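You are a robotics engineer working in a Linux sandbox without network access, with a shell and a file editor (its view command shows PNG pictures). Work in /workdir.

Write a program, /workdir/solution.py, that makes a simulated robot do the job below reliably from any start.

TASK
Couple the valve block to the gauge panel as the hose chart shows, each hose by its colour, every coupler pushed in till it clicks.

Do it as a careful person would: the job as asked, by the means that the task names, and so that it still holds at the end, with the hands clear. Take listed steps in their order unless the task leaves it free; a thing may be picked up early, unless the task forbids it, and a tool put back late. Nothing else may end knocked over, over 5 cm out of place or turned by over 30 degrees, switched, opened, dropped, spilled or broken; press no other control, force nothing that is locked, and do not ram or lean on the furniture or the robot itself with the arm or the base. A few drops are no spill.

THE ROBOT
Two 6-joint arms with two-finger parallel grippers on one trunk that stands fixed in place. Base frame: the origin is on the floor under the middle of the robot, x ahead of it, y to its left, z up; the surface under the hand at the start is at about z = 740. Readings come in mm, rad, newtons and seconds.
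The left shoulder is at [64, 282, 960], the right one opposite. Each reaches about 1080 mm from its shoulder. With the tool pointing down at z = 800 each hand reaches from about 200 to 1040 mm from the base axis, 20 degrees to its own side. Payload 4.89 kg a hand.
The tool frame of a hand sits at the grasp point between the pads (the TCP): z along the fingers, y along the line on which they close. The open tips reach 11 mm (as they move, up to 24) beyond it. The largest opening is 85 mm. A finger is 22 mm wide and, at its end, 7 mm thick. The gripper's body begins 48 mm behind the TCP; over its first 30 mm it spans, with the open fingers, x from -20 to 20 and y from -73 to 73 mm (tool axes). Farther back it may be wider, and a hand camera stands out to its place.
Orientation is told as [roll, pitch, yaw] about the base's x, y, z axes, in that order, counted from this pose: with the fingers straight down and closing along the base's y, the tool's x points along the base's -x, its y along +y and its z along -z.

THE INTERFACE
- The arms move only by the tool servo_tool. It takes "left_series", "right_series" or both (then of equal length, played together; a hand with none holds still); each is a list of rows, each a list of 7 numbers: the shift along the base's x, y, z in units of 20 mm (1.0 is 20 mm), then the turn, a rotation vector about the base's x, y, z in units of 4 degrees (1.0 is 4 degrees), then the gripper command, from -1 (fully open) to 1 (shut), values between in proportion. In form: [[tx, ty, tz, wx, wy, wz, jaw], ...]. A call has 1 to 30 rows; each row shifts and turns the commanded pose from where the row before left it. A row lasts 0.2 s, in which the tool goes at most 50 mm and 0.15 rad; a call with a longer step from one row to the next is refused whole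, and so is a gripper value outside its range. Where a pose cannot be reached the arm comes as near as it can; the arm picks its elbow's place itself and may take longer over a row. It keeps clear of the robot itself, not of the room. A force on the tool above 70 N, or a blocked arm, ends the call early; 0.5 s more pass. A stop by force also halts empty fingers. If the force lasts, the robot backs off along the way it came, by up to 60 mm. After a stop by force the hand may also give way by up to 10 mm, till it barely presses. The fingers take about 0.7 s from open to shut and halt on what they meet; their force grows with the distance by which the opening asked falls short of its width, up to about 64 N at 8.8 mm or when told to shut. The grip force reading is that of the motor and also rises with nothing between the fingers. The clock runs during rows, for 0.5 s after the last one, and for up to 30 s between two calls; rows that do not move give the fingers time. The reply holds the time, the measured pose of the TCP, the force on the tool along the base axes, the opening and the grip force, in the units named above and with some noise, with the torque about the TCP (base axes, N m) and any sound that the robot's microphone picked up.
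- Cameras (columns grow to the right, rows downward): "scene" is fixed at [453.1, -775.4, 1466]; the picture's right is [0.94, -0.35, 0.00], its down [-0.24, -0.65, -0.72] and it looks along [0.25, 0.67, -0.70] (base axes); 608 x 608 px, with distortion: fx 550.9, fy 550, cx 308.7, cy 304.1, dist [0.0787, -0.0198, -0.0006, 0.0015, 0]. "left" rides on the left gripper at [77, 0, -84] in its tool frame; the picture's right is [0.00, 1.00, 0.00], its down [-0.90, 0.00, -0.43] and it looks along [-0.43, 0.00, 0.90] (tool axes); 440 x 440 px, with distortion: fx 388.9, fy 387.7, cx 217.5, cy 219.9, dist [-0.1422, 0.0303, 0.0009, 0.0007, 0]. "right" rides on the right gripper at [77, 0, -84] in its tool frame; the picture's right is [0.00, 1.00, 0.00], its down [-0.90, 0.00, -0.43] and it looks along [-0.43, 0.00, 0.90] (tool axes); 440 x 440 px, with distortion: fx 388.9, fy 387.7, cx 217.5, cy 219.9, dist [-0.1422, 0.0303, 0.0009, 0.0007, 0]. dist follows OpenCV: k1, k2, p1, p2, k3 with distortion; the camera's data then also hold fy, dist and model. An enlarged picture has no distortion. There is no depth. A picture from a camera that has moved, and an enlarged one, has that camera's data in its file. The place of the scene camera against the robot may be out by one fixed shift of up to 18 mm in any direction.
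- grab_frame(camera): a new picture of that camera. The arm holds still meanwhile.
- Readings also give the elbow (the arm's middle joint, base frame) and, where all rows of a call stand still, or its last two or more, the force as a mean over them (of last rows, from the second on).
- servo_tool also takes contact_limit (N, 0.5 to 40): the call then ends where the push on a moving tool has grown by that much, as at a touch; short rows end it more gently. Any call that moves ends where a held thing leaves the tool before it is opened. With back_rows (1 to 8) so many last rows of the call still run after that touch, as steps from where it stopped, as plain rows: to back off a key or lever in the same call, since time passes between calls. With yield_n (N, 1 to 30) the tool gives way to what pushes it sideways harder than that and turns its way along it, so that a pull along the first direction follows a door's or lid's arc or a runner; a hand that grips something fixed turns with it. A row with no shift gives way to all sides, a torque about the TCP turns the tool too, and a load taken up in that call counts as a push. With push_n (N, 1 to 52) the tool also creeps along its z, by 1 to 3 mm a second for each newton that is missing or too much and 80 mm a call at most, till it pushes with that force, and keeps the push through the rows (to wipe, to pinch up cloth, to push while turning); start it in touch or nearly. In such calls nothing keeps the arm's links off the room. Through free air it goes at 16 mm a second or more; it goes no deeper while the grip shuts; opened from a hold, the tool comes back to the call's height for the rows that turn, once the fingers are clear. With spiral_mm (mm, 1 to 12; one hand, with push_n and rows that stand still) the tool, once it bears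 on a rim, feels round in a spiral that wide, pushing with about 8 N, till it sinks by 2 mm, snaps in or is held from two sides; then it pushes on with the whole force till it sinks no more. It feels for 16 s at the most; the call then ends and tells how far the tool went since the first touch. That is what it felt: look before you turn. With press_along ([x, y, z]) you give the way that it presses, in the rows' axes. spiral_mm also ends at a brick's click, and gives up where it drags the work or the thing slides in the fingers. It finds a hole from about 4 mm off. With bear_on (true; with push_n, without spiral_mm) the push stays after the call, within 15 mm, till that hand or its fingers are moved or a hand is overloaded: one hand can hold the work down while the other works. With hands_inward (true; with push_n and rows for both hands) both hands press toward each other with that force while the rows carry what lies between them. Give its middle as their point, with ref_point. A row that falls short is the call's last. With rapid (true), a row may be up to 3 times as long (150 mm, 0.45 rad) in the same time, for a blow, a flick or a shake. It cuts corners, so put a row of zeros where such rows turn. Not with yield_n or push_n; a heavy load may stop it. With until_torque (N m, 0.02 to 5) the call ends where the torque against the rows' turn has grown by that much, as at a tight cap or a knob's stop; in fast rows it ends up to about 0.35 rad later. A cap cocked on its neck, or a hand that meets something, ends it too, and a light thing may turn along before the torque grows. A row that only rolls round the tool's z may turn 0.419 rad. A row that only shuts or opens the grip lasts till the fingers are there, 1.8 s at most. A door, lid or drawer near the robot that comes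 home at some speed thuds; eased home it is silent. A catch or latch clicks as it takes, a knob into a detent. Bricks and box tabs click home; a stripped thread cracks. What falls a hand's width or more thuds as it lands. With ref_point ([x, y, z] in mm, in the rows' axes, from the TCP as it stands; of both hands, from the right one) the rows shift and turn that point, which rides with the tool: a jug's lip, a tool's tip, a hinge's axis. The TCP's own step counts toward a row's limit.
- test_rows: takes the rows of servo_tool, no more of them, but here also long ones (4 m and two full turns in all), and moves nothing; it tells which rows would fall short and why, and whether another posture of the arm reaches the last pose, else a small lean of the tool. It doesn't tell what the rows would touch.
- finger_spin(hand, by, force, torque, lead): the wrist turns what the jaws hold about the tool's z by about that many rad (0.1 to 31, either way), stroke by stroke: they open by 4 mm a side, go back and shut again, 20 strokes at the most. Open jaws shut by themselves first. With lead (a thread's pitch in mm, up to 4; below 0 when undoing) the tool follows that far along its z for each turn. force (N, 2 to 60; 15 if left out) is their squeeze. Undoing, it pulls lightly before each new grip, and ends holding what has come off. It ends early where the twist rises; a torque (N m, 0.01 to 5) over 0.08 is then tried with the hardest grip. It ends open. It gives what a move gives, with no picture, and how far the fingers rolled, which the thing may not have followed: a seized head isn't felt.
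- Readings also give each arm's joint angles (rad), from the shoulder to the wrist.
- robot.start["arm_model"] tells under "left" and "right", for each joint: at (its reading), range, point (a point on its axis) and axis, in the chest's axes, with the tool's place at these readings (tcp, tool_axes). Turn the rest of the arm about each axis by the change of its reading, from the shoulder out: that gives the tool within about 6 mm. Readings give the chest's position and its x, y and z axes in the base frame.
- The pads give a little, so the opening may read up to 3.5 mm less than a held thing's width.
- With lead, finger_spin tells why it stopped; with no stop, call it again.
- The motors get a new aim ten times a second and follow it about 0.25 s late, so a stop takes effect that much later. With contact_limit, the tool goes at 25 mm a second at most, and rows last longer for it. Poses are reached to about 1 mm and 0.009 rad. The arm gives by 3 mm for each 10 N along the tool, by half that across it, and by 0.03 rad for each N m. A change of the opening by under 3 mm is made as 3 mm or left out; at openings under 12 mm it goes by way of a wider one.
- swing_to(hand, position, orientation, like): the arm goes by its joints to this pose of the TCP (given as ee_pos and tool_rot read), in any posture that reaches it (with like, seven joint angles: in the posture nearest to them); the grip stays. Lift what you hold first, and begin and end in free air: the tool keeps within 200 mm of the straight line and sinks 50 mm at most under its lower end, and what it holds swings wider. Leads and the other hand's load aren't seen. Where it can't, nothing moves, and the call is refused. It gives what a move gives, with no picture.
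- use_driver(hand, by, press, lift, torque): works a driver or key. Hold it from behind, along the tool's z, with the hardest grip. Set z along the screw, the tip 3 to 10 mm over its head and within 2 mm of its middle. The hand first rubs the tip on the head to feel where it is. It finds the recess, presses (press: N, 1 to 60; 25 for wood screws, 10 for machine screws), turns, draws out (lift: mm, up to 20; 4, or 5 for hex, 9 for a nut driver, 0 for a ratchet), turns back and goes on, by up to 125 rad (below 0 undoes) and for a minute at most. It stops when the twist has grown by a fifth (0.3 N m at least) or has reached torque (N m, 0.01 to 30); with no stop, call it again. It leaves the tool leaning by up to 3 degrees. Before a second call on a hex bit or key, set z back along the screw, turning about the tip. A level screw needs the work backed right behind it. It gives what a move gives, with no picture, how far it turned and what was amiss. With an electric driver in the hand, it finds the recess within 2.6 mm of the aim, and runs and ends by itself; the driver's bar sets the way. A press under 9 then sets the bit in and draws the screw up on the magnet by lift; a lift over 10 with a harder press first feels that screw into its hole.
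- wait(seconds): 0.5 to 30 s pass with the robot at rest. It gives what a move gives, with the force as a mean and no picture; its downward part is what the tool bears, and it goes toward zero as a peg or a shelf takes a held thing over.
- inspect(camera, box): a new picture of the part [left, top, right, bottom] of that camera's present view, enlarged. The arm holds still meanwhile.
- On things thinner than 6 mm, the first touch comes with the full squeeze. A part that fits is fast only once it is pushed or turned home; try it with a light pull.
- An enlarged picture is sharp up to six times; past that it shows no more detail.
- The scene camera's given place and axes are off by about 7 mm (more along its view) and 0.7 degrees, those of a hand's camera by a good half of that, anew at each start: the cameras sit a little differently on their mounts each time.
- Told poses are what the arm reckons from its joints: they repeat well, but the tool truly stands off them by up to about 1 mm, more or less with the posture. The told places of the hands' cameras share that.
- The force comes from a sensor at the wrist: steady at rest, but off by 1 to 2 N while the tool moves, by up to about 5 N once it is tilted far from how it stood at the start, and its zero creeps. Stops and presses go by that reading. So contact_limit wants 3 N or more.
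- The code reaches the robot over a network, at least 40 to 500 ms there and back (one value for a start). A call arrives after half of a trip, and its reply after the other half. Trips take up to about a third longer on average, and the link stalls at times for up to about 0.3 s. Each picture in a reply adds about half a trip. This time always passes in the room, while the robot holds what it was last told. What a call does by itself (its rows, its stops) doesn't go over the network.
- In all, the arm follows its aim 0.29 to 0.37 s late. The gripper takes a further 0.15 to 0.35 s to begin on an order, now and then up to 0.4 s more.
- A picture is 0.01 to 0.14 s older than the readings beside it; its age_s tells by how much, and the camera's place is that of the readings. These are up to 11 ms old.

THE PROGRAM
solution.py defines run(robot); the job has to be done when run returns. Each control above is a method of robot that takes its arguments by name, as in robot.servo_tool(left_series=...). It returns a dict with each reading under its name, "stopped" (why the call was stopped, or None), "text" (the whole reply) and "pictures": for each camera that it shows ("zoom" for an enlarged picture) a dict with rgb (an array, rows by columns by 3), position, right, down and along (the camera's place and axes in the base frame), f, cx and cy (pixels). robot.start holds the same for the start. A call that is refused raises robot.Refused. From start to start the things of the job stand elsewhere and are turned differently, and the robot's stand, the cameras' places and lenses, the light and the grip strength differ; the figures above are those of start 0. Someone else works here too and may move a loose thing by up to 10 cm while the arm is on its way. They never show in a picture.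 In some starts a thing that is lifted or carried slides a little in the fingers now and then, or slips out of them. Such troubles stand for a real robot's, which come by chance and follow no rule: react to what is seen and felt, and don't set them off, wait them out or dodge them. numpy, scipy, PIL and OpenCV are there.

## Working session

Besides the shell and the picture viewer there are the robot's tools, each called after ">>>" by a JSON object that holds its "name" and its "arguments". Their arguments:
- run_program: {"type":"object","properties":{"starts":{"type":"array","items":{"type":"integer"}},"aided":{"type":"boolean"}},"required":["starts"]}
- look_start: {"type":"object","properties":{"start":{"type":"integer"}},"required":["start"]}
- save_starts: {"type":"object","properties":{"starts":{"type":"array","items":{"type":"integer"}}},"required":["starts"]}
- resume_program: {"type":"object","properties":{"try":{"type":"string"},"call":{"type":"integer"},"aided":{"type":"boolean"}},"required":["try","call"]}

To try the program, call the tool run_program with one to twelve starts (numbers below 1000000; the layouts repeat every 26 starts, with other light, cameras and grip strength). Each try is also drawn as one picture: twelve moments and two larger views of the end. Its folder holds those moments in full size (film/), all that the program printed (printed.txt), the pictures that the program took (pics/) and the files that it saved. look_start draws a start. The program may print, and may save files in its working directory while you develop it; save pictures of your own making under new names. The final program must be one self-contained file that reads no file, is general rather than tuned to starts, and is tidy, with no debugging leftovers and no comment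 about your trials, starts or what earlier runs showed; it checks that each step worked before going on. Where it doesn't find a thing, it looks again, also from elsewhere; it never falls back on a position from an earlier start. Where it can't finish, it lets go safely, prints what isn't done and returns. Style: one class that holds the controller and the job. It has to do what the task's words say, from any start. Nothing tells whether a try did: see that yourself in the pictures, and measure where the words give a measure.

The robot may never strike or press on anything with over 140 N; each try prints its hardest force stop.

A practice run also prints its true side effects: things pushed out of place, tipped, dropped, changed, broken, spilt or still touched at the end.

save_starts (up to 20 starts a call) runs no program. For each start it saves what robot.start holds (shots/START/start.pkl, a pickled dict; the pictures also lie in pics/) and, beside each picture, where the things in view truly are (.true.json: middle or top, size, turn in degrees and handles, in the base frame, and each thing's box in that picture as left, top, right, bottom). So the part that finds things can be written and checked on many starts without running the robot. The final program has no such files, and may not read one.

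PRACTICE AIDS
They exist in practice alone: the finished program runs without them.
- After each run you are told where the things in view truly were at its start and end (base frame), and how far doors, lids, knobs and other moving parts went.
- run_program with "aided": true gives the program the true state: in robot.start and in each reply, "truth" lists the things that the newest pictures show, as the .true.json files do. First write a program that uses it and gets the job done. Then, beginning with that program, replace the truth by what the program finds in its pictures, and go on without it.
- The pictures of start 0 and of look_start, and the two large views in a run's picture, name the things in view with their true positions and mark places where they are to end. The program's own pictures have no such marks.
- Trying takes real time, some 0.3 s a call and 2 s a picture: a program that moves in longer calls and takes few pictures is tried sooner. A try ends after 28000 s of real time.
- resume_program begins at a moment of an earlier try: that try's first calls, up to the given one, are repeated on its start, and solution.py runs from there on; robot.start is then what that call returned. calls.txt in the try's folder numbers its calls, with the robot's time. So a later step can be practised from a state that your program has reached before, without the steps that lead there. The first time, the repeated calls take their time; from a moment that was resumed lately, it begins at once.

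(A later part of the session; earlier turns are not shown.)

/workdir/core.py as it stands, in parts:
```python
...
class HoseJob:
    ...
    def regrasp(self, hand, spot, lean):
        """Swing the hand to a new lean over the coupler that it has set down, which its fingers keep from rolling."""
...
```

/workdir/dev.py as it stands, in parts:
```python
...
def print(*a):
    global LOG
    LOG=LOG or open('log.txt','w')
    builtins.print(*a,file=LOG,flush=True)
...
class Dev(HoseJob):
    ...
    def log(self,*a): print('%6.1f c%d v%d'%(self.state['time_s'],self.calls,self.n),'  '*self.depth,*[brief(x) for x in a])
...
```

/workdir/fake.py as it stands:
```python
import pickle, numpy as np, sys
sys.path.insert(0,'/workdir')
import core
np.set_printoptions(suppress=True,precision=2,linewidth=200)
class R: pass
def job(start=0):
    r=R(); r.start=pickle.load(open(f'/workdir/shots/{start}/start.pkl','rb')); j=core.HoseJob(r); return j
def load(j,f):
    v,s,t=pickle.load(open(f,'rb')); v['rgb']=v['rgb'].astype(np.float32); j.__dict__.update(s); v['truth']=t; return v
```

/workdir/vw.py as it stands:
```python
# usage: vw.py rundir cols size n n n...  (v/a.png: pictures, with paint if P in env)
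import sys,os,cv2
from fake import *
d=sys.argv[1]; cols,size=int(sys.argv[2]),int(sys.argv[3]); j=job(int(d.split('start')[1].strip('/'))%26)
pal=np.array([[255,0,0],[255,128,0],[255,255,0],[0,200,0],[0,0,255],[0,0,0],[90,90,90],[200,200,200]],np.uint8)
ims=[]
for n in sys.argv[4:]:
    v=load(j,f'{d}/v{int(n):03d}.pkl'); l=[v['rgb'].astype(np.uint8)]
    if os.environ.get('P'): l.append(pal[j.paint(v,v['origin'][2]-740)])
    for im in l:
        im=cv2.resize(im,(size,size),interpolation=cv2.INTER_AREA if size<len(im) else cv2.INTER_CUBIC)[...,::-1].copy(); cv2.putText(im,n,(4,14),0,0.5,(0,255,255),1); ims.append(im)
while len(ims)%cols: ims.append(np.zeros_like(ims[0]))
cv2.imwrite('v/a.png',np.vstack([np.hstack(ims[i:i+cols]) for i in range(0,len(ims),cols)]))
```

```bash
cd /workdir && grep -n -B14 "fingers met" runs/020_start5/log.txt | cut -c1-230 | sed -n 1,100p
```

```text
95- 427.8 c212 v51        . [-1.7 -0.7 33.4] [  0.2 -30.6] [-0.3 -2.1 21. ] 9.1
96- 427.8 c213 v51        HEARD snap
97- 429.9 c213 v51        . [-1.6 -1.2 31.2] [  0.2 -30.4] [-1.3 -1.9 21.3] 9.1
98- 431.2 c214 v51        . [-1.1 -1.3 31.1] [  0.1 -29.8] [-1.2 -3.3  2.1] 9.1
99- 433.5 c215 v51        . [-1.2 -1.2 31.1] [  0.2 -29.7] [ 0.7 -0.7 -1.2] 26.2
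100- 435.2 c216 v51        . [-29.1  -0.1  58.2] [ -0.4 -29.9] [ 1.7 -0.7 -1.7] 26.2
101- 437.0 c217 v51        . [-64.    0.2 118.5] [ -0.4 -29.9] [ 1.3 -1.  -1.6] 26.2
102- 437.0 c218 v51  < work_on True cpu 1.47
103- 437.0 c218 v51  > work_on yellow
104- 462.0 c231 v57      err [-2.9  3.8 -1.2] 89.2 80
105- 462.0 c231 v57      rig [ 77. 278.   8.] -45 0
106- 462.0 c231 v57    < examine {yellow [776.1 248.8 749.8] 0.00 -44.8 -1.57 0.81 -0.12 True} cpu 0.71
107- 462.0 c231 v57    < find_way {left 0 {yellow [679.  250.6 749.8] 0.00 20.0 -1.57 0.81 -0.12 True} True} cpu 0.12
108- 462.0 c231 v57    > pick left {yellow [776.1 248.8 749.8] 0.00 -44.8 -1.57 0.81 -0.12 True} 0
109:yellow hose: the fingers met something beside the yellow coupler
110- 484.5 c239 v58  > let_go
111- 488.6 c241 v58  > work_on yellow
112- 515.4 c254 v64      err [-0.1  3.3 -0.2] 97.9 83
113- 515.4 c254 v64      rig [ 77. 276.   8.] -43 0
114- 515.4 c254 v64    < examine {yellow [775.9 246.3 749.8] 0.00 -43.1 0.86 0.87 0.02 True} cpu 0.69
115- 515.4 c254 v64    < find_way {left 0 {yellow [679.  250.6 749.8] 0.00 20.0 0.86 0.87 0.02 True} True} cpu 0.11
116- 515.4 c254 v64    > pick left {yellow [775.9 246.3 749.8] 0.00 -43.1 0.86 0.87 0.02 True} 0
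117:yellow hose: the fingers met something beside the yellow coupler
--
331-1447.5 c661 v129    < examine {blue [786.2 200.  754.6] 1.14 -72.3 -0.31 0.69 -0.21 False} cpu 0.87
332-1447.5 c661 v129    < find_way {left 0 {blue [619.  290.7 749.8] 0.00 -100.0 -0.31 0.69 -0.21 True} True} cpu 0.20
333-1447.5 c661 v129    > pick left {blue [786.2 200.  754.6] 1.14 -72.3 -0.31 0.69 -0.21 False} 0
334-1473.5 c670 v130    > set_down left {blue [619.  290.7 749.8] 0.00 -100.0 -0.31 0.69 -0.21 True}
335-1478.7 c672 v130    > regrasp left {blue [619.  290.7 749.8] 0.00 -100.0 -0.31 0.69 -0.21 True} 60
336-1483.5 c675 v131      < sleeve_front None cpu 0.02
337-blue hose: the blue coupler is not between the fingers
338-1483.5 c676 v131  > let_go
339-1488.5 c678 v131  > work_on blue
340-1519.1 c691 v137      err [-2.5  4.1 -2.2] 78.4 76
341-1519.1 c691 v137      rig [-52. 280.   8.] -49 0
342-1519.1 c691 v137    < examine {blue [647.5 251.1 749.8] 0.00 -48.6 2.3 0.87 -0.09 True} cpu 0.92
343-1519.1 c691 v137    < find_way {left 0 {blue [589.  250.7 749.8] 0.00 -100.0 2.3 0.87 -0.09 True} True} cpu 0.17
344-1519.1 c691 v137    > pick left {blue [647.5 251.1 749.8] 0.00 -48.6 2.3 0.87 -0.09 True} 0
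345:blue hose: the fingers met something beside the blue coupler
346-1540.8 c699 v138  > let_go
347-1545.1 c701 v138  > work_on blue
348-1572.3 c714 v144      err [-0.9  3.6  0.3] 78.4 76
349-1572.3 c714 v144      rig [-50. 280.  11.] -49 -9
350-1572.3 c714 v144    < examine {blue [649.1 250.6 752.3] -8.7 -48.6 2.4 0.98 -0.07 False} cpu 0.83
351-1572.3 c714 v144    < find_way {left 25} cpu 0.02
352-1572.3 c714 v144    > pick left {blue [649.1 250.6 752.3] -8.7 -48.6 2.4 0.98 -0.07 False} 25
353:blue hose: the fingers met something beside the blue coupler
--
374-1674.5 c755 v148        . [-1.1 -1.5 35.5] [ -0.2 -41.1] [ 1.6  1.  20.7] 9.1
375-1674.5 c756 v148        HEARD snap
376-1676.6 c756 v148        . [-1.6 -1.3 30.6] [ -0.  -40.7] [-0.3  2.2 17.6] 9.1
377-1677.8 c757 v148        . [-1.1 -1.3 30.4] [ -0.  -40.2] [-0.2  1.6  3.7] 9.1
378-1679.7 c758 v148        . [-1.5 -0.8 30.3] [ -0.  -40.1] [-0.2  1.6 -1.2] 26.2
379-1681.5 c759 v148        . [-32.7  -1.3  51.2] [ -0.  -40.1] [ 2.5 -0.1 -1. ] 26.2
380-1683.2 c760 v148        . [-78.5  -1.2 104.9] [ -0.  -40.1] [ 1.2 -0.5 -1.1] 26.2
381-1683.2 c761 v148  < work_on True cpu 1.02
382-1683.2 c761 v148  > work_on blue
383-1707.9 c774 v154      err [-0.5  4.1 -2.2] 5.6 83
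384-1707.9 c774 v154      rig [ 46. 252.   8.] -81 0
385-1707.9 c774 v154    < examine {blue [744.5 222.1 749.8] 0.00 -81.4 1.21 0.98 -0.00 True} cpu 0.89
386-1707.9 c774 v154    < find_way {left 0 {blue [619.  290.7 749.8] 0.00 -100.0 1.21 0.98 -0.00 True} True} cpu 0.18
387-1707.9 c774 v154    > pick left {blue [744.5 222.1 749.8] 0.00 -81.4 1.21 0.98 -0.00 True} 0
388:blue hose: the fingers met something beside the blue coupler
--
414-1823.3 c822 v163        . [-0.2 -1.4 29.3] [  0.3 -36.5] [-1.2  2.4 42. ] 9.1
415-1825.5 c823 v163        . [ 0.7 -1.6 29.1] [  0.3 -37. ] [ 0.9  3.2 45. ] 9.1
416-1827.0 c824 v163        . [ 0.7 -1.7 29. ] [  0.1 -35.3] [2.  0.5 2.8] 9.1
417-1828.8 c825 v163        . [ 0.3 -1.6 26.9] [  0.2 -35. ] [ 1.  -0.3 -1.1] 26.2
418-1830.5 c826 v163        . [-30.7  -1.   52.6] [  0.2 -35. ] [ 2.1 -0.4 -1.1] 26.2
419-1832.3 c827 v163        . [-71.2  -1.  109.3] [  0.2 -35. ] [ 0.7 -0.2 -1.3] 26.2
420-1832.3 c828 v163  < work_on True cpu 1.84
421-1832.3 c828 v163  > work_on black
422-1854.8 c841 v169      err [1.1 3.  1.8] 1.29 90
423-1854.8 c841 v169      rig [-29. 301.   8.] -21 0
424-1854.8 c841 v169    < examine {black [670.1 272.  749.8] 0.00 -20.7 3.3 0.87 1.01 True} cpu 1.03
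425-1854.8 c841 v169    < find_way {left 55} cpu 0.01
426-1854.8 c841 v169    > pick left {black [670.1 272.  749.8] 0.00 -20.7 3.3 0.87 1.01 True} 55
427-1868.3 c845 v170      < sleeve_front 1.00 cpu 0.02
428:black hose: the fingers met something beside the black coupler
429-1870.7 c847 v170  > let_go
430-1874.8 c849 v170  > work_on black
431-1901.0 c862 v176      err [-0.7  0.5  1.8] -0.06 90
432-1901.0 c862 v176      rig [-29. 316.   8.] -19 0
433-1901.0 c862 v176    < examine {black [670.3 286.5 749.8] 0.00 -19.1 3.4 0.68 0.96 True} cpu 0.99
434-1901.0 c862 v176    < find_way {left 60} cpu 0.01
435-1901.0 c862 v176    > pick left {black [670.3 286.5 749.8] 0.00 -19.1 3.4 0.68 0.96 True} 60
436-1914.7 c866 v177      < sleeve_front 0.75 cpu 0.01
437:black hose: the fingers met something beside the black coupler
438-1916.9 c868 v177  > let_go
439-1921.1 c870 v177  > work_on black
440-1949.8 c883 v183      err [-0.5  3.1  1.8] 1.98 90
441-1949.8 c883 v183      rig [-30. 301.   8.] -20 0
442-1949.8 c883 v183    < examine {black [668.5 272.1 749.8] 0.00 -20.0 4.3 1.05 1.02 True} cpu 1.11
443-1949.8 c883 v183    < find_way {left 60} cpu 0.01
444-1949.8 c883 v183    > pick left {black [668.5 272.1 749.8] 0.00 -20.0 4.3 1.05 1.02 True} 60
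445-1961.3 c887 v184      < sleeve_front -0.75 cpu 0.01
446:black hose: the fingers met something beside the black coupler
```

```bash
cd /workdir && python vw.py runs/020_start5 4 330 54 55 57 64 134 137 166 169
```

```text
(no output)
```

View /workdir/v/a.png

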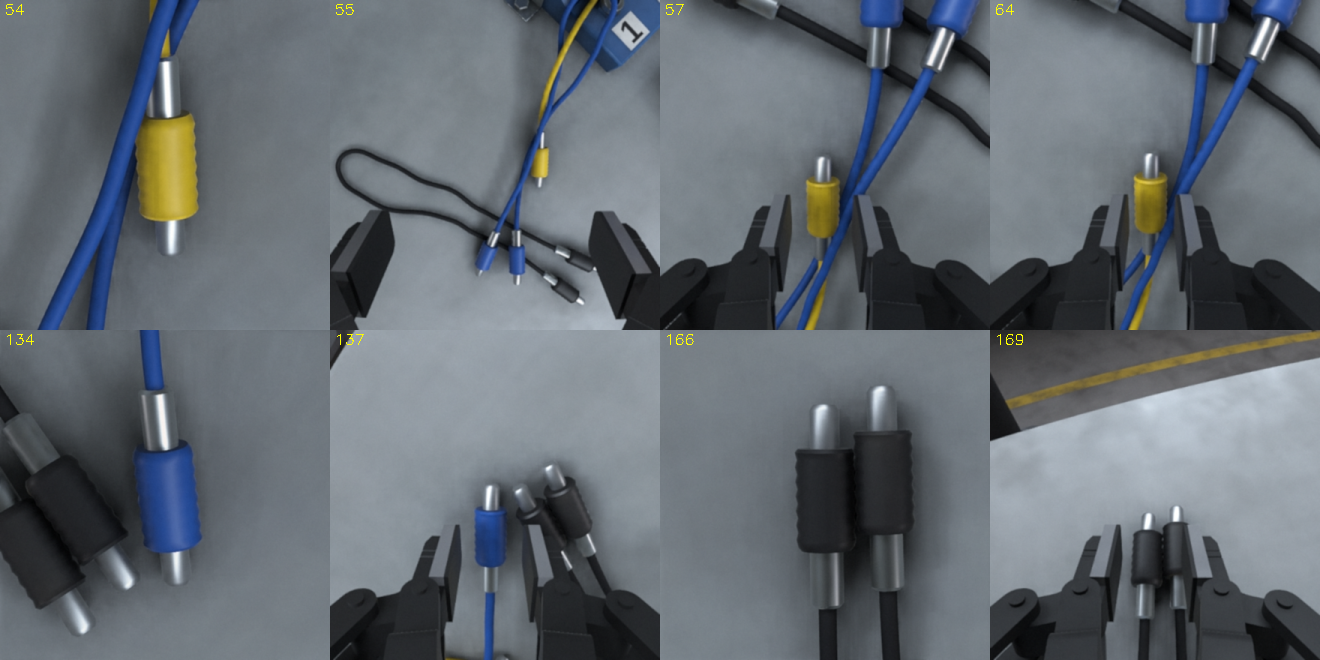

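```bash
cd /workdir && cat > t10.py <<'E'
import re,glob
for d in sorted(glob.glob('runs/020_start*')):
    L=open(d+'/log.txt').read().split('> work_on')[1:]
    for b in L:
        if '> plug' not in b: continue
        col=b.split()[0]; piv='> regrasp' in b
        lean=re.search(r'> pick \w+ \{.*\} (\d+)',b); lean=lean and lean.group(1)
        ih=re.search(r'inhand port (\[.*?\]) (\S+) front (\S+)',b)
        rig=re.findall(r'rig (\[.*?\]) (\S+)',b)
        sp=re.search(r'> regrasp \w+ \{\w+ (\[.*?\]) \S+ (\S+)',b)
        sf=re.search(r'> regrasp.*?\n.*?sleeve_front (\S+)',b,re.S)
        port=re.search(r'> plug (\w)\w+ \((\d) (\d)',b)
        if piv or (lean and int(lean)<50):
            print(d[14:],col[:3],'1st' if '> hoist' in b else '2nd',port.group(1),('PTABRL','123456')[int(port.group(2))][int(port.group(3))],'lean',lean,rig[-1][1] if rig else '','->',sp and sp.group(2),'shift',sf and sf.group(1),'|',ih and ih.groups(),'FAIL' if 'not found' in b else '', 'spiral' if 'first touch' in b else '')
E
python t10.py; python -c "
import pickle
s=pickle.load(open('shots/0/start.pkl','rb')); print(s['arm_model']['left']['range'])"; cat runs/019_start0/log.txt | cut -c1-200 | head -50
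```

```text
0 yel 2nd l 5 lean 0 -54 -> -100.0 shift 0.50 | ('[-0.7 -0.7 -1.6]', '5', '1.25')  
0 ora 1st r L lean 0 7 -> 0.00 shift 2.8 | ('[-0.2 -0.1 -0.5]', '1', '2.5')  
0 red 2nd r P lean 25 79 -> None shift None | ('[-1.9 -0.7 -1.3]', '4', '1.00')  
0 bla 1st l R lean 30 -100 -> None shift None | ('[-2.2 -0.6  0.2]', '1', '-1.50')  
0 bla 2nd l 6 lean 0 -82 -> 20.0 shift -8.5 | ('[-10.5  -0.2  -1.2]', '4', '-9.0') FAIL 
0 gre 2nd r 2 lean 20 78 -> 120.0 shift -4.5 | ('[-7.9 -0.4 -5.5]', '14', '-3.8') FAIL spiral
1 ora 1st r L lean 35 23 -> None shift None | None  
1 yel 1st l A lean 0 -16 -> 20.0 shift -9.5 | ('[-10.2   1.    0.9]', '1', '-10.0') FAIL 
1 yel 1st l A lean 35 -103 -> None shift None | ('[-3.   0.8  0.6]', '3', '-2.2')  spiral
1 red 2nd r P lean 0 49 -> 100.0 shift 9.0 | ('[ 7.1  0.6 -0.3]', '5', '9.5') FAIL spiral
1 red 2nd r P lean 0 10 -> 100.0 shift -0.75 | ('[-9.  -0.3 -9.6]', '20', '-2.00') FAIL 
1 red 2nd r P lean 0 51 -> 100.0 shift 2.2 | ('[-1.9  0.2 -0.4]', '3', '-1.00')  
1 bla 2nd r 6 lean 0 -38 -> -100.0 shift 6.5 | ('[ 2.3 -0.   0.2]', '0', '3.8')  
1 gre 2nd r 2 lean 0 59 -> 100.0 shift -4.8 | ('[-6.3 -0.1 -1. ]', '3', '-4.8') FAIL spiral
12 ora 1st r L lean 45 -1 -> None shift None | None  
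12 yel 1st l A lean 30 8 -> None shift None | ('[-2.  -0.1 -0.1]', '1', '0.00')  
12 yel 2nd l 5 lean 20 -65 -> -100.0 shift -1.50 | ('[ 0.7  0.1 -0.6]', '0', '2.8')  
12 bla 1st l R lean 35 -33 -> None shift None | ('[-1.4  0.5  0.2]', '4', '0.25')  spiral
12 bla 2nd r 6 lean 0 -63 -> -100.0 shift -4.2 | ('[-5.6  0.6 -2. ]', '8', '-4.8')  
12 red 2nd r P lean 0 35 -> -60.0 shift -9.5 | ('[-7.9 -0.1 -1.9]', '4', '-7.2') FAIL spiral
12 blu 1st l 1 lean 20 -7 -> 0.00 shift -1.00 | ('[-1.7 -0.1  0.6]', '1', '-0.50')  
12 blu 2nd l T lean 40 -38 -> None shift None | ('[-0.9  0.2 -0.7]', '0', '-0.75')  
12 gre 1st r B lean 40 -27 -> None shift None | ('[-1.6 -0.6 -0.9]', '0', '-0.25')  
12 gre 2nd r 2 lean 20 76 -> 100.0 shift -2.00 | ('[-3.9  0.5 -1.4]', '2', '-3.5')  
2 ora 2nd r 4 lean 20 69 -> 40.0 shift -4.0 | ('[-3.6  0.4 -0.1]', '0', '-1.75')  
2 red 2nd r P lean 0 57 -> -40.0 shift -10.2 | ('[-13.1  -0.3  -0.7]', '1', '-11.8') FAIL 
2 blu 1st l 1 lean 20 -4 -> 0.00 shift 0.00 | ('[-2.1  0.6 -1. ]', '1', '-1.50')  
2 yel 1st l A lean 0 -23 -> 0.00 shift 3.8 | ('[-0.4  1.1 -4.2]', '15', '2.00')  spiral
2 yel 1st l A lean 25 -89 -> None shift None | ('[-1.8  0.8 -0.3]', '0', '-0.50')  
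2 gre 1st r B lean 35 30 -> None shift None | ('[-1.9  0.  -0.6]', '0', 'None')  
3 ora 1st r L lean 25 -6 -> None shift None | None  
3 ora 2nd r 4 lean 20 41 -> 40.0 shift 1.25 | None  
3 yel 2nd l 5 lean 20 -108 -> -120.0 shift 0.75 | ('[-4.5  0.1 -3.6]', '14', '-0.50') FAIL spiral
3 bla 2nd l 6 lean 20 -52 -> -100.0 shift 3.0 | ('[-1.4 -0.4 -1.1]', '5', '0.00')  
3 red 2nd r P lean 0 51 -> -20.0 shift -1.50 | ('[-4.7 -0.5 -0.5]', '0', '-1.75')  
3 gre 2nd r 2 lean 20 90 -> 100.0 shift -1.50 | ('[-7.5 -0.6 -4.2]', '12', '-2.8') FAIL spiral
3 gre 2nd r 2 lean 20 17 -> 20.0 shift -4.8 | ('[-3.1 -0.8  0.5]', '1', '-1.00')  
4 yel 2nd l 5 lean 20 -58 -> -100.0 shift -1.50 | ('[-0.6 -0.5  0. ]', '2', '-0.75')  
4 ora 1st r L lean 0 18 -> -40.0 shift 0.50 | ('[-2.3  0.1 -1.2]', '2', '0.25')  
4 ora 2nd r 4 lean 20 63 -> 100.0 shift -1.00 | ('[-1.2 -0.2 -0.9]', '6', '1.75')  spiral
4 bla 1st l R lean 40 -10 -> None shift None | ('[-0.9  0.5  0. ]', '0', '0.00')  
4 bla 2nd l 6 lean 0 -89 -> -100.0 shift -3.0 | ('[-8.7 -0.2 -8.6]', '21', '-3.2') FAIL 
4 bla 2nd l 6 lean 20 4 -> 40.0 shift -0.75 | ('[-2.3  0.4  0.4]', '1', '-2.2')  
4 red 1st r 3 lean 20 8 -> -40.0 shift -2.00 | ('[-3.8 -0.3  0.5]', '0', '-2.2')  
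4 red 2nd r P lean 20 59 -> None shift None | ('[-1.9 -0.5 -0.3]', '1', '0.00')  
4 gre 2nd r 2 lean 20 72 -> 100.0 shift 0.75 | ('[-3.3  0.3 -4. ]', '12', '1.25') FAIL spiral
4 blu 2nd l T lean 35 -33 -> None shift None | ('[-1.  -0.4 -0.3]', '1', '0.00')  
5 ora 1st r L lean 45 -16 -> None shift None | None  
5 ora 2nd r 4 lean 0 51 -> 20.0 shift -15.2 | None FAIL 
9 yel 1st l A lean 30 -14 -> None shift None | ('[-2.1  0.2 -0.2]', '1', '0.00')  
9 yel 2nd r 5 lean 20 -50 -> -100.0 shift -1.00 | ('[-4.1 -0.2 -4.6]', '12', '-0.50') FAIL spiral
9 yel 2nd r 5 lean 20 -20 -> -100.0 shift 6.5 | ('[ 0.3 -0.4 -8.7]', '17', '8.0') FAIL 
9 ora 2nd r 4 lean 20 58 -> 100.0 shift -2.00 | None FAIL spiral
9 bla 1st l R lean 35 8 -> None shift None | ('[-2.3 -0.4 -0. ]', '0', '0.00')  
9 bla 2nd r 6 lean 0 -83 -> -100.0 shift -3.0 | ('[-9.2  0.3 -9.3]', '18', '-2.2') FAIL 
9 bla 2nd r 6 lean 0 -76 -> -100.0 shift 3.8 | ('[ -4.3   0.5 -12.2]', '19', '5.2') FAIL 
9 bla 2nd r 6 lean 0 77 -> 120.0 shift 3.0 | ('[ 3.  -0.1 -0.3]', '3', '4.2')  spiral
9 red 1st r 3 lean 20 -14 -> -60.0 shift -4.0 | ('[-4.8 -1.   0.2]', '4', '-3.0')  
9 red 2nd r P lean 25 46 -> None shift None | ('[-2.7 -0.4 -0.7]', '1', '-1.00')  
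9 blu 2nd l T lean 20 -45 -> None shift None | ('[-2.9  0.4  0.1]', '1', '-0.50')  
[[-2.96706, 2.96706], [-1.65806, 1.95477], [0.0, 0.0], [0.03491, 2.86234], [-1.15192, 4.76475], [-2.96706, 2.96706], [-3.05433, 3.05433]]
  82.4 c8 v5    err [-1.  -0.2  0.7] -0.41 90
  82.4 c8 v5  < examine {green [ 589.  -459.2  748.7] 0.00 3.6 1.30 0.94 -0.51 True} cpu 0.44
  82.4 c8 v5  > pick right {green [ 589.  -459.2  748.7] 0.00 3.6 1.30 0.94 -0.51 True} 50
  95.9 c14 v6    picked: bench 739.5 rig z 740.4 moved [ 0.   0.  -1.2] w 16.0
  95.9 c14 v6  < pick [13.8 -0.  42. ] cpu 0.04
up hand [  20.7 -450.9  150. ] F [-0.9 -0.4 -3.8] [([37.0, -451.0, 137.0], 1, 0.0), ([-103.0, -486.0, 7.0], 90, -3.0)]
up hand [  19.9 -449.4  250.5] F [-1.5 -0.8 -3.8] [([36.0, -450.0, 237.0], 1, 0.0), ([-106.0, -486.0, 10.0], 77, 80.0)]
up hand [  19.5 -450.3  350.1] F [-0.1 -0.4 -4.1] [([36.0, -451.0, 337.0], 1, 0.0), ([-110.0, -485.0, 16.0], 58, 79.0)]
up hand [  19.6 -450.4  449.4] F [-1.  -0.7 -4.1] [([36.0, -451.0, 436.0], 1, 0.0), ([82.0, -495.0, 27.0], 0, 104.0)]
up hand [  20.2 -449.7  520.4] F [ 0.1 -0.8 -4.1] [([36.0, -450.0, 507.0], 1, 0.0), ([64.0, -474.0, 72.0], 3, 106.0)]
down hand [  20.5 -450.7  400.2] F [-0.6 -1.1 -3.6] [([37.0, -451.0, 387.0], 1, 0.0), ([77.0, -480.0, 26.0], 25, 110.0)]
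down hand [  13.5 -321.2  299.7] F [-0.2 -1.1 -3.3] [([30.0, -322.0, 287.0], 1, 0.0), ([77.0, -452.0, 12.0], 70, 85.0)]
down hand [   8.4 -194.2  219.5] F [-0.6 -1.6 -4.2] [([24.0, -195.0, 206.0], 1, 0.0), ([81.0, -450.0, 7.0], 90, 89.0)]
down hand [ -0.2 -23.6 200.6] F [-0.6 -1.  -3.5] [([16.0, -24.0, 188.0], 1, 0.0), ([64.0, -368.0, 8.0], 87, 88.0)]
 125.3 c32 v6  > plug right [13.8 -0.  42. ] 50 (0 3)
 134.4 c36 v6      . [-0.3 -0.5 -6.6] [  0.2 -40.2] [-2.4 -0.3 -2.3] 16.0
 135.8 c37 v6        . [-0.2 -0.3 -6.8] [ -0.1 -40. ] [-2.3 -7.5 -2.7] 16.0
 137.2 c38 v6        . [-0.4 -0.5 -6.9] [  0.4 -40.1] [-1.4  4.  -3.8] 16.0
 138.5 c39 v6        . [-0.3 -0.5 -6.9] [  0.2 -40. ] [-2.5 -2.5 -3. ] 16.0
 138.5 c39 v6      < held_sideways True cpu 0.01
 138.5 c39 v6    < enter_bore True cpu 0.01
 138.5 c39 v6    > press_home right (0 3) [698.8 -53.1 830.4] 0 -40.0
 140.1 c40 v6      . [-9.3  0.6  8.9] [  0.2 -40. ] [-0.2 -0.9 -2.8] 25.6
 142.1 c41 v6      . [-0.1 -0.9 36. ] [  0.2 -40. ] [-0.2 -1.1 -3.6] 25.6
 144.2 c42 v6      . [-0.2 -0.8 35.9] [  0.1 -40.1] [-0.3 -1.  -3.1] 9.2
 146.4 c43 v6      . [-0.7 -0.7 34. ] [  0.1 -41.2] [-1.5 -0.6 21.7] 9.2
 146.4 c44 v6      HEARD snap
 148.6 c44 v6      . [-1.2 -0.8 29.7] [  0.2 -40.9] [-2.2 -1.6 19.4] 9.2
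 150.0 c45 v6      . [-0.7 -0.8 29.1] [  0.1 -39.9] [-2.6  0.4 -2.7] 9.2
 151.6 c46 v6      . [-0.2 -1.1 29.6] [  0.2 -39.8] [-0.2 -1.4 -3. ] 26.5
 153.5 c47 v6      . [-32.6  -1.6  52.1] [ -0.3 -40.4] [-0.6 -0.7 -2.8] 26.5
 155.3 c48 v6      . [-77.8  -1.4 105.7] [ -0.3 -40.4] [ 0.2 -0.8 -3.6] 26.5
plugged hand [-219.  -529.5  330.2] F [-0.9  0.5 -0.8] [([-0.0, -24.0, 71.0], 1, 1.0), ([69.0, -368.0, 8.0], 88, 178.0)]
 170.3 c58 v11    err [-1.5  0.4  0.7] 0.21 90
 170.3 c58 v11  < examine {red [ 708.5 -349.6  748.7] 0.00 -1.79 1.30 0.97 -0.09 True} cpu 0.50
 170.3 c58 v11  > pick right {red [ 708.5 -349.6  748.7] 0.00 -1.79 1.30 0.97 -0.09 True} 45
 184.4 c65 v12    picked: bench 739.9 rig z 740.4 moved [ 0.   0.  -0.9] w 16.0
 184.4 c65 v12  < pick [14.6 -0.  39.8] cpu 0.04
up hand [  21.1 -380.2  149.8] F [-0.9 -1.7 -4.6] [([10.0, -275.0, 7.0], 90, -18.0), ([39.0, -381.0, 139.0], 1, 0.0)]
up hand [  19.7 -380.6  250.5] F [-0.5 -0.4 -4.5] [([6.0, -274.0, 12.0], 70, -40.0), ([37.0, -381.0, 240.0], 1, 0.0)]
up hand [  19.4 -379.7  349.9] F [-0.5 -0.5 -5.3] [([3.0, -272.0, 17.0], 56, -85.0), ([37.0, -380.0, 339.0], 0, 0.0)]
 194.5 c72 v12  HEARD thud
up hand [  20.8 -380.1  450.3] F [-1.4 -0.7 -4.4] [([69.0, -329.0, 27.0], 11, 221.0), ([39.0, -381.0, 440.0], 0, 0.0)]
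up hand [  20.  -380.1  519.5] F [-1.  -0.5 -4.8] [([74.0, -361.0, 68.0], 3, 217.0), ([38.0, -381.0, 509.0], 1, 0.0)]
down hand [  20.1 -380.1  400. ] F [-0.6 -0.6 -4.2] [([82.0, -349.0, 24.0], 32, 214.0), ([38.0, -381.0, 390.0], 1, 0.0)]
down hand [  55.2 -258.   299.5] F [-0.9 -0.5 -4.6] [([82.0, -324.0, 11.0], 74, 252.0), ([73.0, -258.0, 289.0], 1, 0.0)]
down hand [  90.3 -135.3  220.3] F [-1.3 -0.9 -3.7] [([81.0, -322.0, 8.0], 87, 246.0), ([108.0, -136.0, 210.0], 1, 0.0)]
down hand [138.3  26.9 200.3] F [-0.6 -1.2 -4.3] [([81.0, -308.0, 7.0], 90, 238.0), ([156.0, 27.0, 190.0], 0, 0.0)]
 213.7 c83 v12  > plug right [14.6 -0.  39.8] 45 (1 2)
 222.9 c87 v12      . [ 0.  -0.4 -7.1] [ -0.4 -45.2] [-0.4 -0.9 -2.7] 16.0
```

```bash
cd /workdir
cp core.py core_v3.py; for s in 1 2 12; do grep -B26 "no click" runs/020_start$s/log.txt | cut -c1-260 | sed 's/^ *//; s/   */ /g'; echo; done
```

```text
375.9 c215 v50 > work_on yellow
402.8 c228 v56 err [-1.5 1. -1.3] 21.0 69
402.8 c228 v56 rig [-124. 250. 11.] 4 -10
402.8 c228 v56 < examine {yellow [625.5 171. 751.7] -10.2 4.0 3.3 0.93 0.04 False} cpu 0.75
402.8 c228 v56 < find_way {left 60} cpu 0.01
402.8 c228 v56 > pick left {yellow [625.5 171. 751.7] -10.2 4.0 3.3 0.93 0.04 False} 60
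420.3 c235 v57 > plug left (0 2)
420.3 c235 v57 > hoist left (0 2)
420.3 c235 v57 < landing_spot [729.8 270.5 741. ] cpu 0.00
435.3 c240 v58 < sleeve_front -0.50 cpu 0.01
435.3 c240 v58 inhand port [-2.1 0.4 -1.4] 10 front -0.50
441.5 c243 v58 . [ 0. -0.2 -2. ] [ 0.1 -30.5] [-0.2 -0.6 0. ] 15.8
458.8 c244 v58 !! ['the left tool went since the first touch: [-2.0, -2.2, -4.3]', 'hardest press of base, trunk or arm so far: 70 N']
458.8 c244 v58 . [-1.2 -1.8 -6.4] [ -1.9 -31.1] [-7.6 6.2 8.8] 15.8
460.0 c245 v58 . [-1.2 -1.7 -6.4] [ -2. -31.1] [-7.3 0.8 7.9] 15.8
461.1 c246 v58 . [-1.2 -1.7 -6.5] [ -1.6 -31. ] [-7.6 10.6 8.9] 15.8
462.1 c247 v58 . [-1.1 -1.8 -6.5] [ -1.8 -31.1] [-7.5 6.4 8.7] 15.8
462.1 c247 v58 < held_sideways True cpu 0.01
462.1 c247 v58 < enter_bore True cpu 0.03
462.1 c247 v58 > press_home left (0 2) [748.3 -58.2 831.7] 0 -30.0
464.3 c248 v58 . [-14.2 -2. 11.3] [ -1.8 -31.1] [-0.8 -0.5 -0.4] 25.6
466.0 c249 v58 . [ 1.5 -3.1 32.6] [ -0.3 -29.9] [-1.1 -1. -0.5] 25.6
467.6 c250 v58 . [ 1.6 -3.1 33.9] [ -0.3 -30. ] [-0.1 -0.8 2.1] 3.6
468.9 c251 v58 . [ 1.3 -3.3 32.3] [ -0.3 -30. ] [-0.8 -0.7 -0.7] 25.9
470.5 c252 v58 . [-27.6 -2.8 60.9] [ 0.1 -29.9] [-1.1 -0.3 0.4] 25.9
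472.0 c253 v58 . [-61.9 -2.2 121.9] [ 0.1 -29.9] [-1.2 -0.7 -0.5] 25.9
yellow hose: no click at port A

1173.1 c517 v113 < examine {yellow [647.3 109.3 749.2] 0.00 -23.1 4.4 0.98 0.08 True} cpu 0.72
1173.1 c517 v113 < find_way {left 0 {yellow [638.9 209.8 749.2] 0.00 0.00 4.4 0.98 0.08 True} True} cpu 0.21
1173.1 c517 v113 > pick left {yellow [647.3 109.3 749.2] 0.00 -23.1 4.4 0.98 0.08 True} 0
1196.5 c525 v114 > set_down left {yellow [638.9 209.8 749.2] 0.00 0.00 4.4 0.98 0.08 True}
1204.8 c527 v114 > regrasp left {yellow [638.9 209.8 749.2] 0.00 0.00 4.4 0.98 0.08 True} 60
1210.0 c530 v115 < sleeve_front 3.8 cpu 0.02
1220.0 c535 v115 > plug left (0 2)
1220.0 c535 v115 > hoist left (0 2)
1220.0 c535 v115 < landing_spot [729.2 289.4 741.2] cpu 0.00
1236.4 c540 v116 < sleeve_front 2.00 cpu 0.01
1236.4 c540 v116 inhand port [-0.4 1.1 -4.2] 15 front 2.00
1244.2 c543 v116 . [-0.2 0.2 -2.1] [ 0.1 -30.3] [0.9 0.6 0.2] 16.0
1256.1 c544 v116 !! ['the left tool went since the first touch: [-3.3, -1.1, -4.9]', 'stopped in row 2 (left hand): it sank and bears again, or is held from two sides; the commanded pose is now the measured one']
1256.1 c544 v116 . [-0.5 0.8 -5.7] [ 0.1 -33.7] [0.8 0.1 0.2] 16.0
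1257.6 c545 v116 . [-0.6 0.8 -5.7] [ -0.1 -33.7] [ 2.4 -4.1 -0.7] 16.0
1259.1 c546 v116 . [-0.6 0.9 -5.7] [ 0.3 -33.6] [0.9 5.3 0.2] 16.0
1260.5 c547 v116 . [-0.5 0.8 -5.7] [ 0.1 -33.6] [ 1. 1.6 -0.7] 16.0
1260.5 c547 v116 < held_sideways True cpu 0.01
1260.5 c547 v116 < enter_bore True cpu 0.02
1260.5 c547 v116 > press_home left (0 2) [748.3 -7.5 832.8] 0 -30.0
1262.3 c548 v116 . [-13.8 0. 11.9] [ 0.1 -33.6] [ 1. 0.6 -0.7] 24.5
1264.5 c549 v116 . [-0.3 0.9 36.5] [ 0.2 -29.9] [ 0.8 0.3 -1.3] 24.5
1266.2 c550 v116 . [-0.3 0.9 36.3] [ 0.2 -29.9] [ 0.6 0.5 -1.2] 0.00
1268.0 c551 v116 . [-0.3 0.9 36.3] [ 0.2 -29.9] [ 0.4 0.3 -1.2] 25.9
1270.0 c552 v116 . [-28.6 1.2 64.7] [ -0.3 -30. ] [ 1.7 0.1 -0.9] 25.9
1272.0 c553 v116 . [-63.4 1. 125.9] [ -0.3 -30. ] [ 1.5 0. -1.4] 25.9
yellow hose: no click at port A

530.1 c275 v65 rig [-43. 277. 8.] -63 0
530.1 c275 v65 < examine {black [705.3 196.9 749.2] 0.00 -63.2 0.69 0.84 -0.40 True} cpu 0.64
530.1 c275 v65 < find_way {right 0 {black [638. 120. 749.2] 0.00 -100.0 0.69 0.84 -0.40 True} True} cpu 0.05
530.1 c275 v65 > pick right {black [705.3 196.9 749.2] 0.00 -63.2 0.69 0.84 -0.40 True} 0
557.3 c284 v66 > set_down right {black [638. 120. 749.2] 0.00 -100.0 0.69 0.84 -0.40 True}
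562.3 c286 v66 > regrasp right {black [638. 120. 749.2] 0.00 -100.0 0.69 0.84 -0.40 True} 60
567.0 c289 v67 < sleeve_front -4.2 cpu 0.01
575.2 c294 v67 > plug right (1 5)
586.8 c297 v68 < sleeve_front -4.8 cpu 0.01
586.8 c297 v68 inhand port [-5.6 0.6 -2. ] 8 front -4.8
594.4 c300 v68 . [ -0.8 -1.5 -11.6] [ 29.8 -30.4] [-0.3 -2.9 1.1] 15.9
594.4 c300 v68 < enter_bore False cpu 0.00
595.8 c301 v68 > sweep_mouth right [ 873.6 -221.7 833.1] 30 -30.0 [0.9 0.5 0. ]
608.3 c307 v68 . [ -0.9 -1.6 -10.4] [ 29.8 -30.8] [ 1.4 -0.9 1.2] 15.9
609.6 c308 v68 . [ -1. -1.6 -10.3] [ 29.7 -30.4] [ 5.5 -6.8 1.9] 15.9
610.9 c309 v68 . [ -1. -1.6 -10.4] [ 30.1 -30.3] [-0.2 1.4 3.1] 15.9
612.0 c310 v68 . [ -1. -1.7 -10.3] [ 29.9 -30.3] [ 1.3 -3.3 2.7] 15.9
612.0 c310 v68 < held_sideways True cpu 0.01
612.0 c310 v68 < enter_bore True cpu 0.01
612.0 c310 v68 > press_home right (1 5) [ 887.1 -215. 820.2] 30 -30.0
613.6 c311 v68 . [-12.5 -6.6 6.3] [ 29.9 -30.3] [ 0.3 -0.9 0.5] 24.3
615.5 c312 v68 . [-0.1 -1.3 33. ] [ 29.9 -30. ] [-0.2 -0.8 -0.5] 24.3
617.2 c313 v68 . [ 0.2 -0.7 33.8] [ 29.9 -30.2] [1.4 1.1 2.2] 2.4
618.7 c314 v68 . [ 0.2 -1.2 32.6] [ 30. -30.] [ 0.4 -0.5 0.4] 25.9
620.4 c315 v68 . [-24.8 -15.2 61.1] [ 30. -30.] [ 0.2 -0.3 -0.5] 25.9
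622.2 c316 v68 . [-55.3 -33. 121.5] [ 30. -30.] [ 0.9 -0.3 -0.2] 25.9
black hose: no click at port 6
```

```bash
cd /workdir && python vw.py runs/020_start1 4 330 32 72 89 96 180 187 206 56
```

```text
(no output)
```

View /workdir/v/a.png

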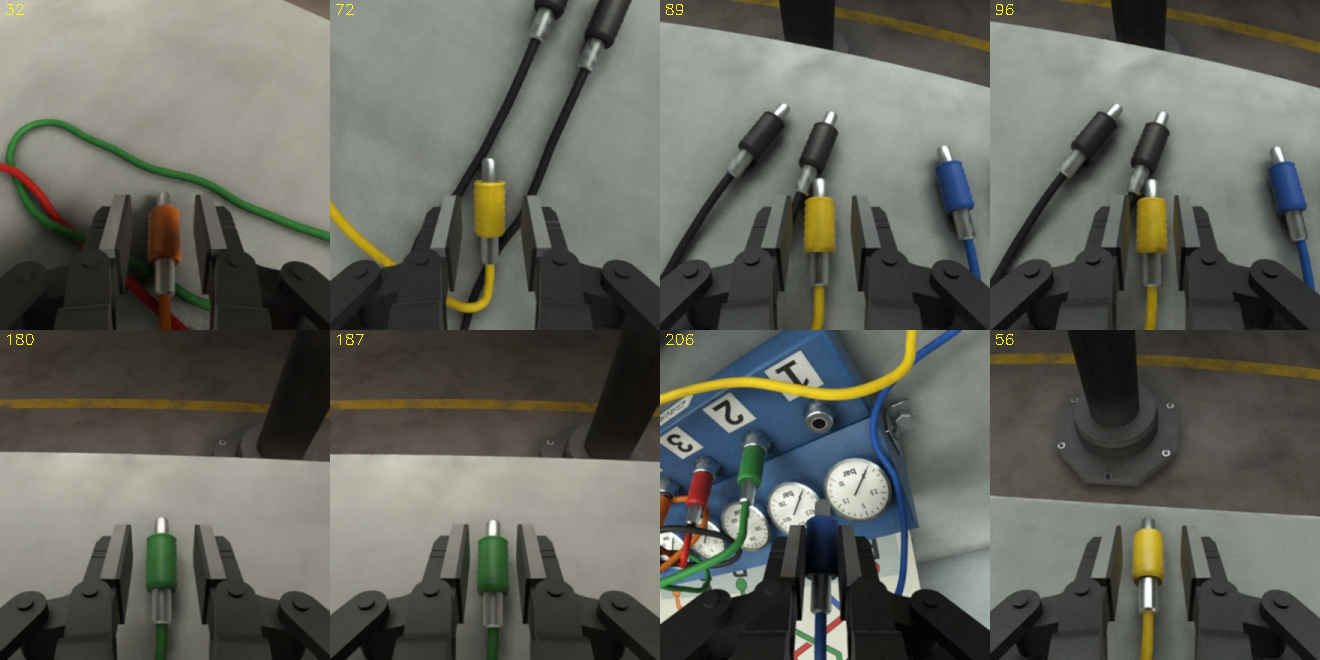

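```bash
cd /workdir && grep -B7 "17.3 mm wide" runs/020_start{1,2}/log.txt | cut -c1-220 | sed 's/   */ /g' | cut -d: -f2- | cut -c20-; sed -n '900,908p' runs/020_start1/calls.txt | cut -c1-250; ls runs/020_start1 | grep -v pkl
```

```text
.txt-1708.2 c881 v174 > set_down right dict
.txt-1722.6 c886 v174 > work_on green
.txt-1746.5 c899 v180 err [-1.9 0.3 -0. ] 179.3 90
.txt-1746.5 c899 v180 rig [ -71. -313. 8.] 2 0
.txt-1746.5 c899 v180 < examine {green [ 675.1 -392.7 749. ] 0.00 2.3 2.1 0.94 -0.54 True} cpu 0.82
.txt-1746.5 c899 v180 < find_way {right 60} cpu 0.01
.txt-1746.5 c899 v180 > pick right {green [ 675.1 -392.7 749. ] 0.00 2.3 2.1 0.94 -0.54 True} 60
p on the green coupler was 17.3 mm wide
.txt-1759.7 c908 v181 > let_go
.txt-1763.6 c910 v181 > work_on green
.txt-1791.3 c923 v187 err [-2.8 0.2 -0. ] 179.6 90
.txt-1791.3 c923 v187 rig [ -72. -314. 8.] 2 0
.txt-1791.3 c923 v187 < examine {green [ 674.2 -392.8 749. ] 0.00 1.58 3.2 0.73 -0.51 True} cpu 0.94
.txt-1791.3 c923 v187 < find_way {right 60} cpu 0.01
.txt-1791.3 c923 v187 > pick right {green [ 674.2 -392.8 749. ] 0.00 1.58 3.2 0.73 -0.51 True} 60
p on the green coupler was 17.3 mm wide

.txt-1520.7 c655 v132 > set_down right dict
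.txt-1538.8 c660 v132 > work_on yellow
.txt-1574.7 c674 v138 err [ 0.1 -2.6 0.2] 179.0 90
.txt-1574.7 c674 v138 rig [-60. 236. 8.] 66 0
.txt-1574.7 c674 v138 < examine {yellow [689.1 205.4 749.2] 0.00 66.0 2.3 0.99 0.24 True} cpu 0.82
.txt-1574.7 c674 v138 < find_way {left 60} cpu 0.01
.txt-1574.7 c674 v138 > pick left {yellow [689.1 205.4 749.2] 0.00 66.0 2.3 0.99 0.24 True} 60
ip on the yellow coupler was 17.3 mm wide
.txt-1596.6 c682 v139 > let_go
.txt-1601.9 c684 v139 > work_on yellow
.txt-1634.4 c697 v145 err [-0.4 -4.3 0.2] 179.0 90
.txt-1634.4 c697 v145 rig [-59. 234. 8.] 66 0
.txt-1634.4 c697 v145 < examine {yellow [689.6 203.7 749.2] 0.00 66.0 1.87 0.99 0.25 True} cpu 0.92
.txt-1634.4 c697 v145 < find_way {left 60} cpu 0.01
.txt-1634.4 c697 v145 > pick left {yellow [689.6 203.7 749.2] 0.00 66.0 1.87 0.99 0.25 True} 60
ip on the yellow coupler was 17.3 mm wide
900 1748.9 s servo_tool
901 1752.2 s servo_tool
902 1753.4 s servo_tool
903 1753.5 s grab_frame
904 1754.8 s servo_tool
905 1757.2 s servo_tool
906 1758.2 s servo_tool
907 1759.7 s servo_tool
908 1759.9 s grab_frame
calls.txt
film
film.png
log.txt
pics
printed.txt
solution.py
```

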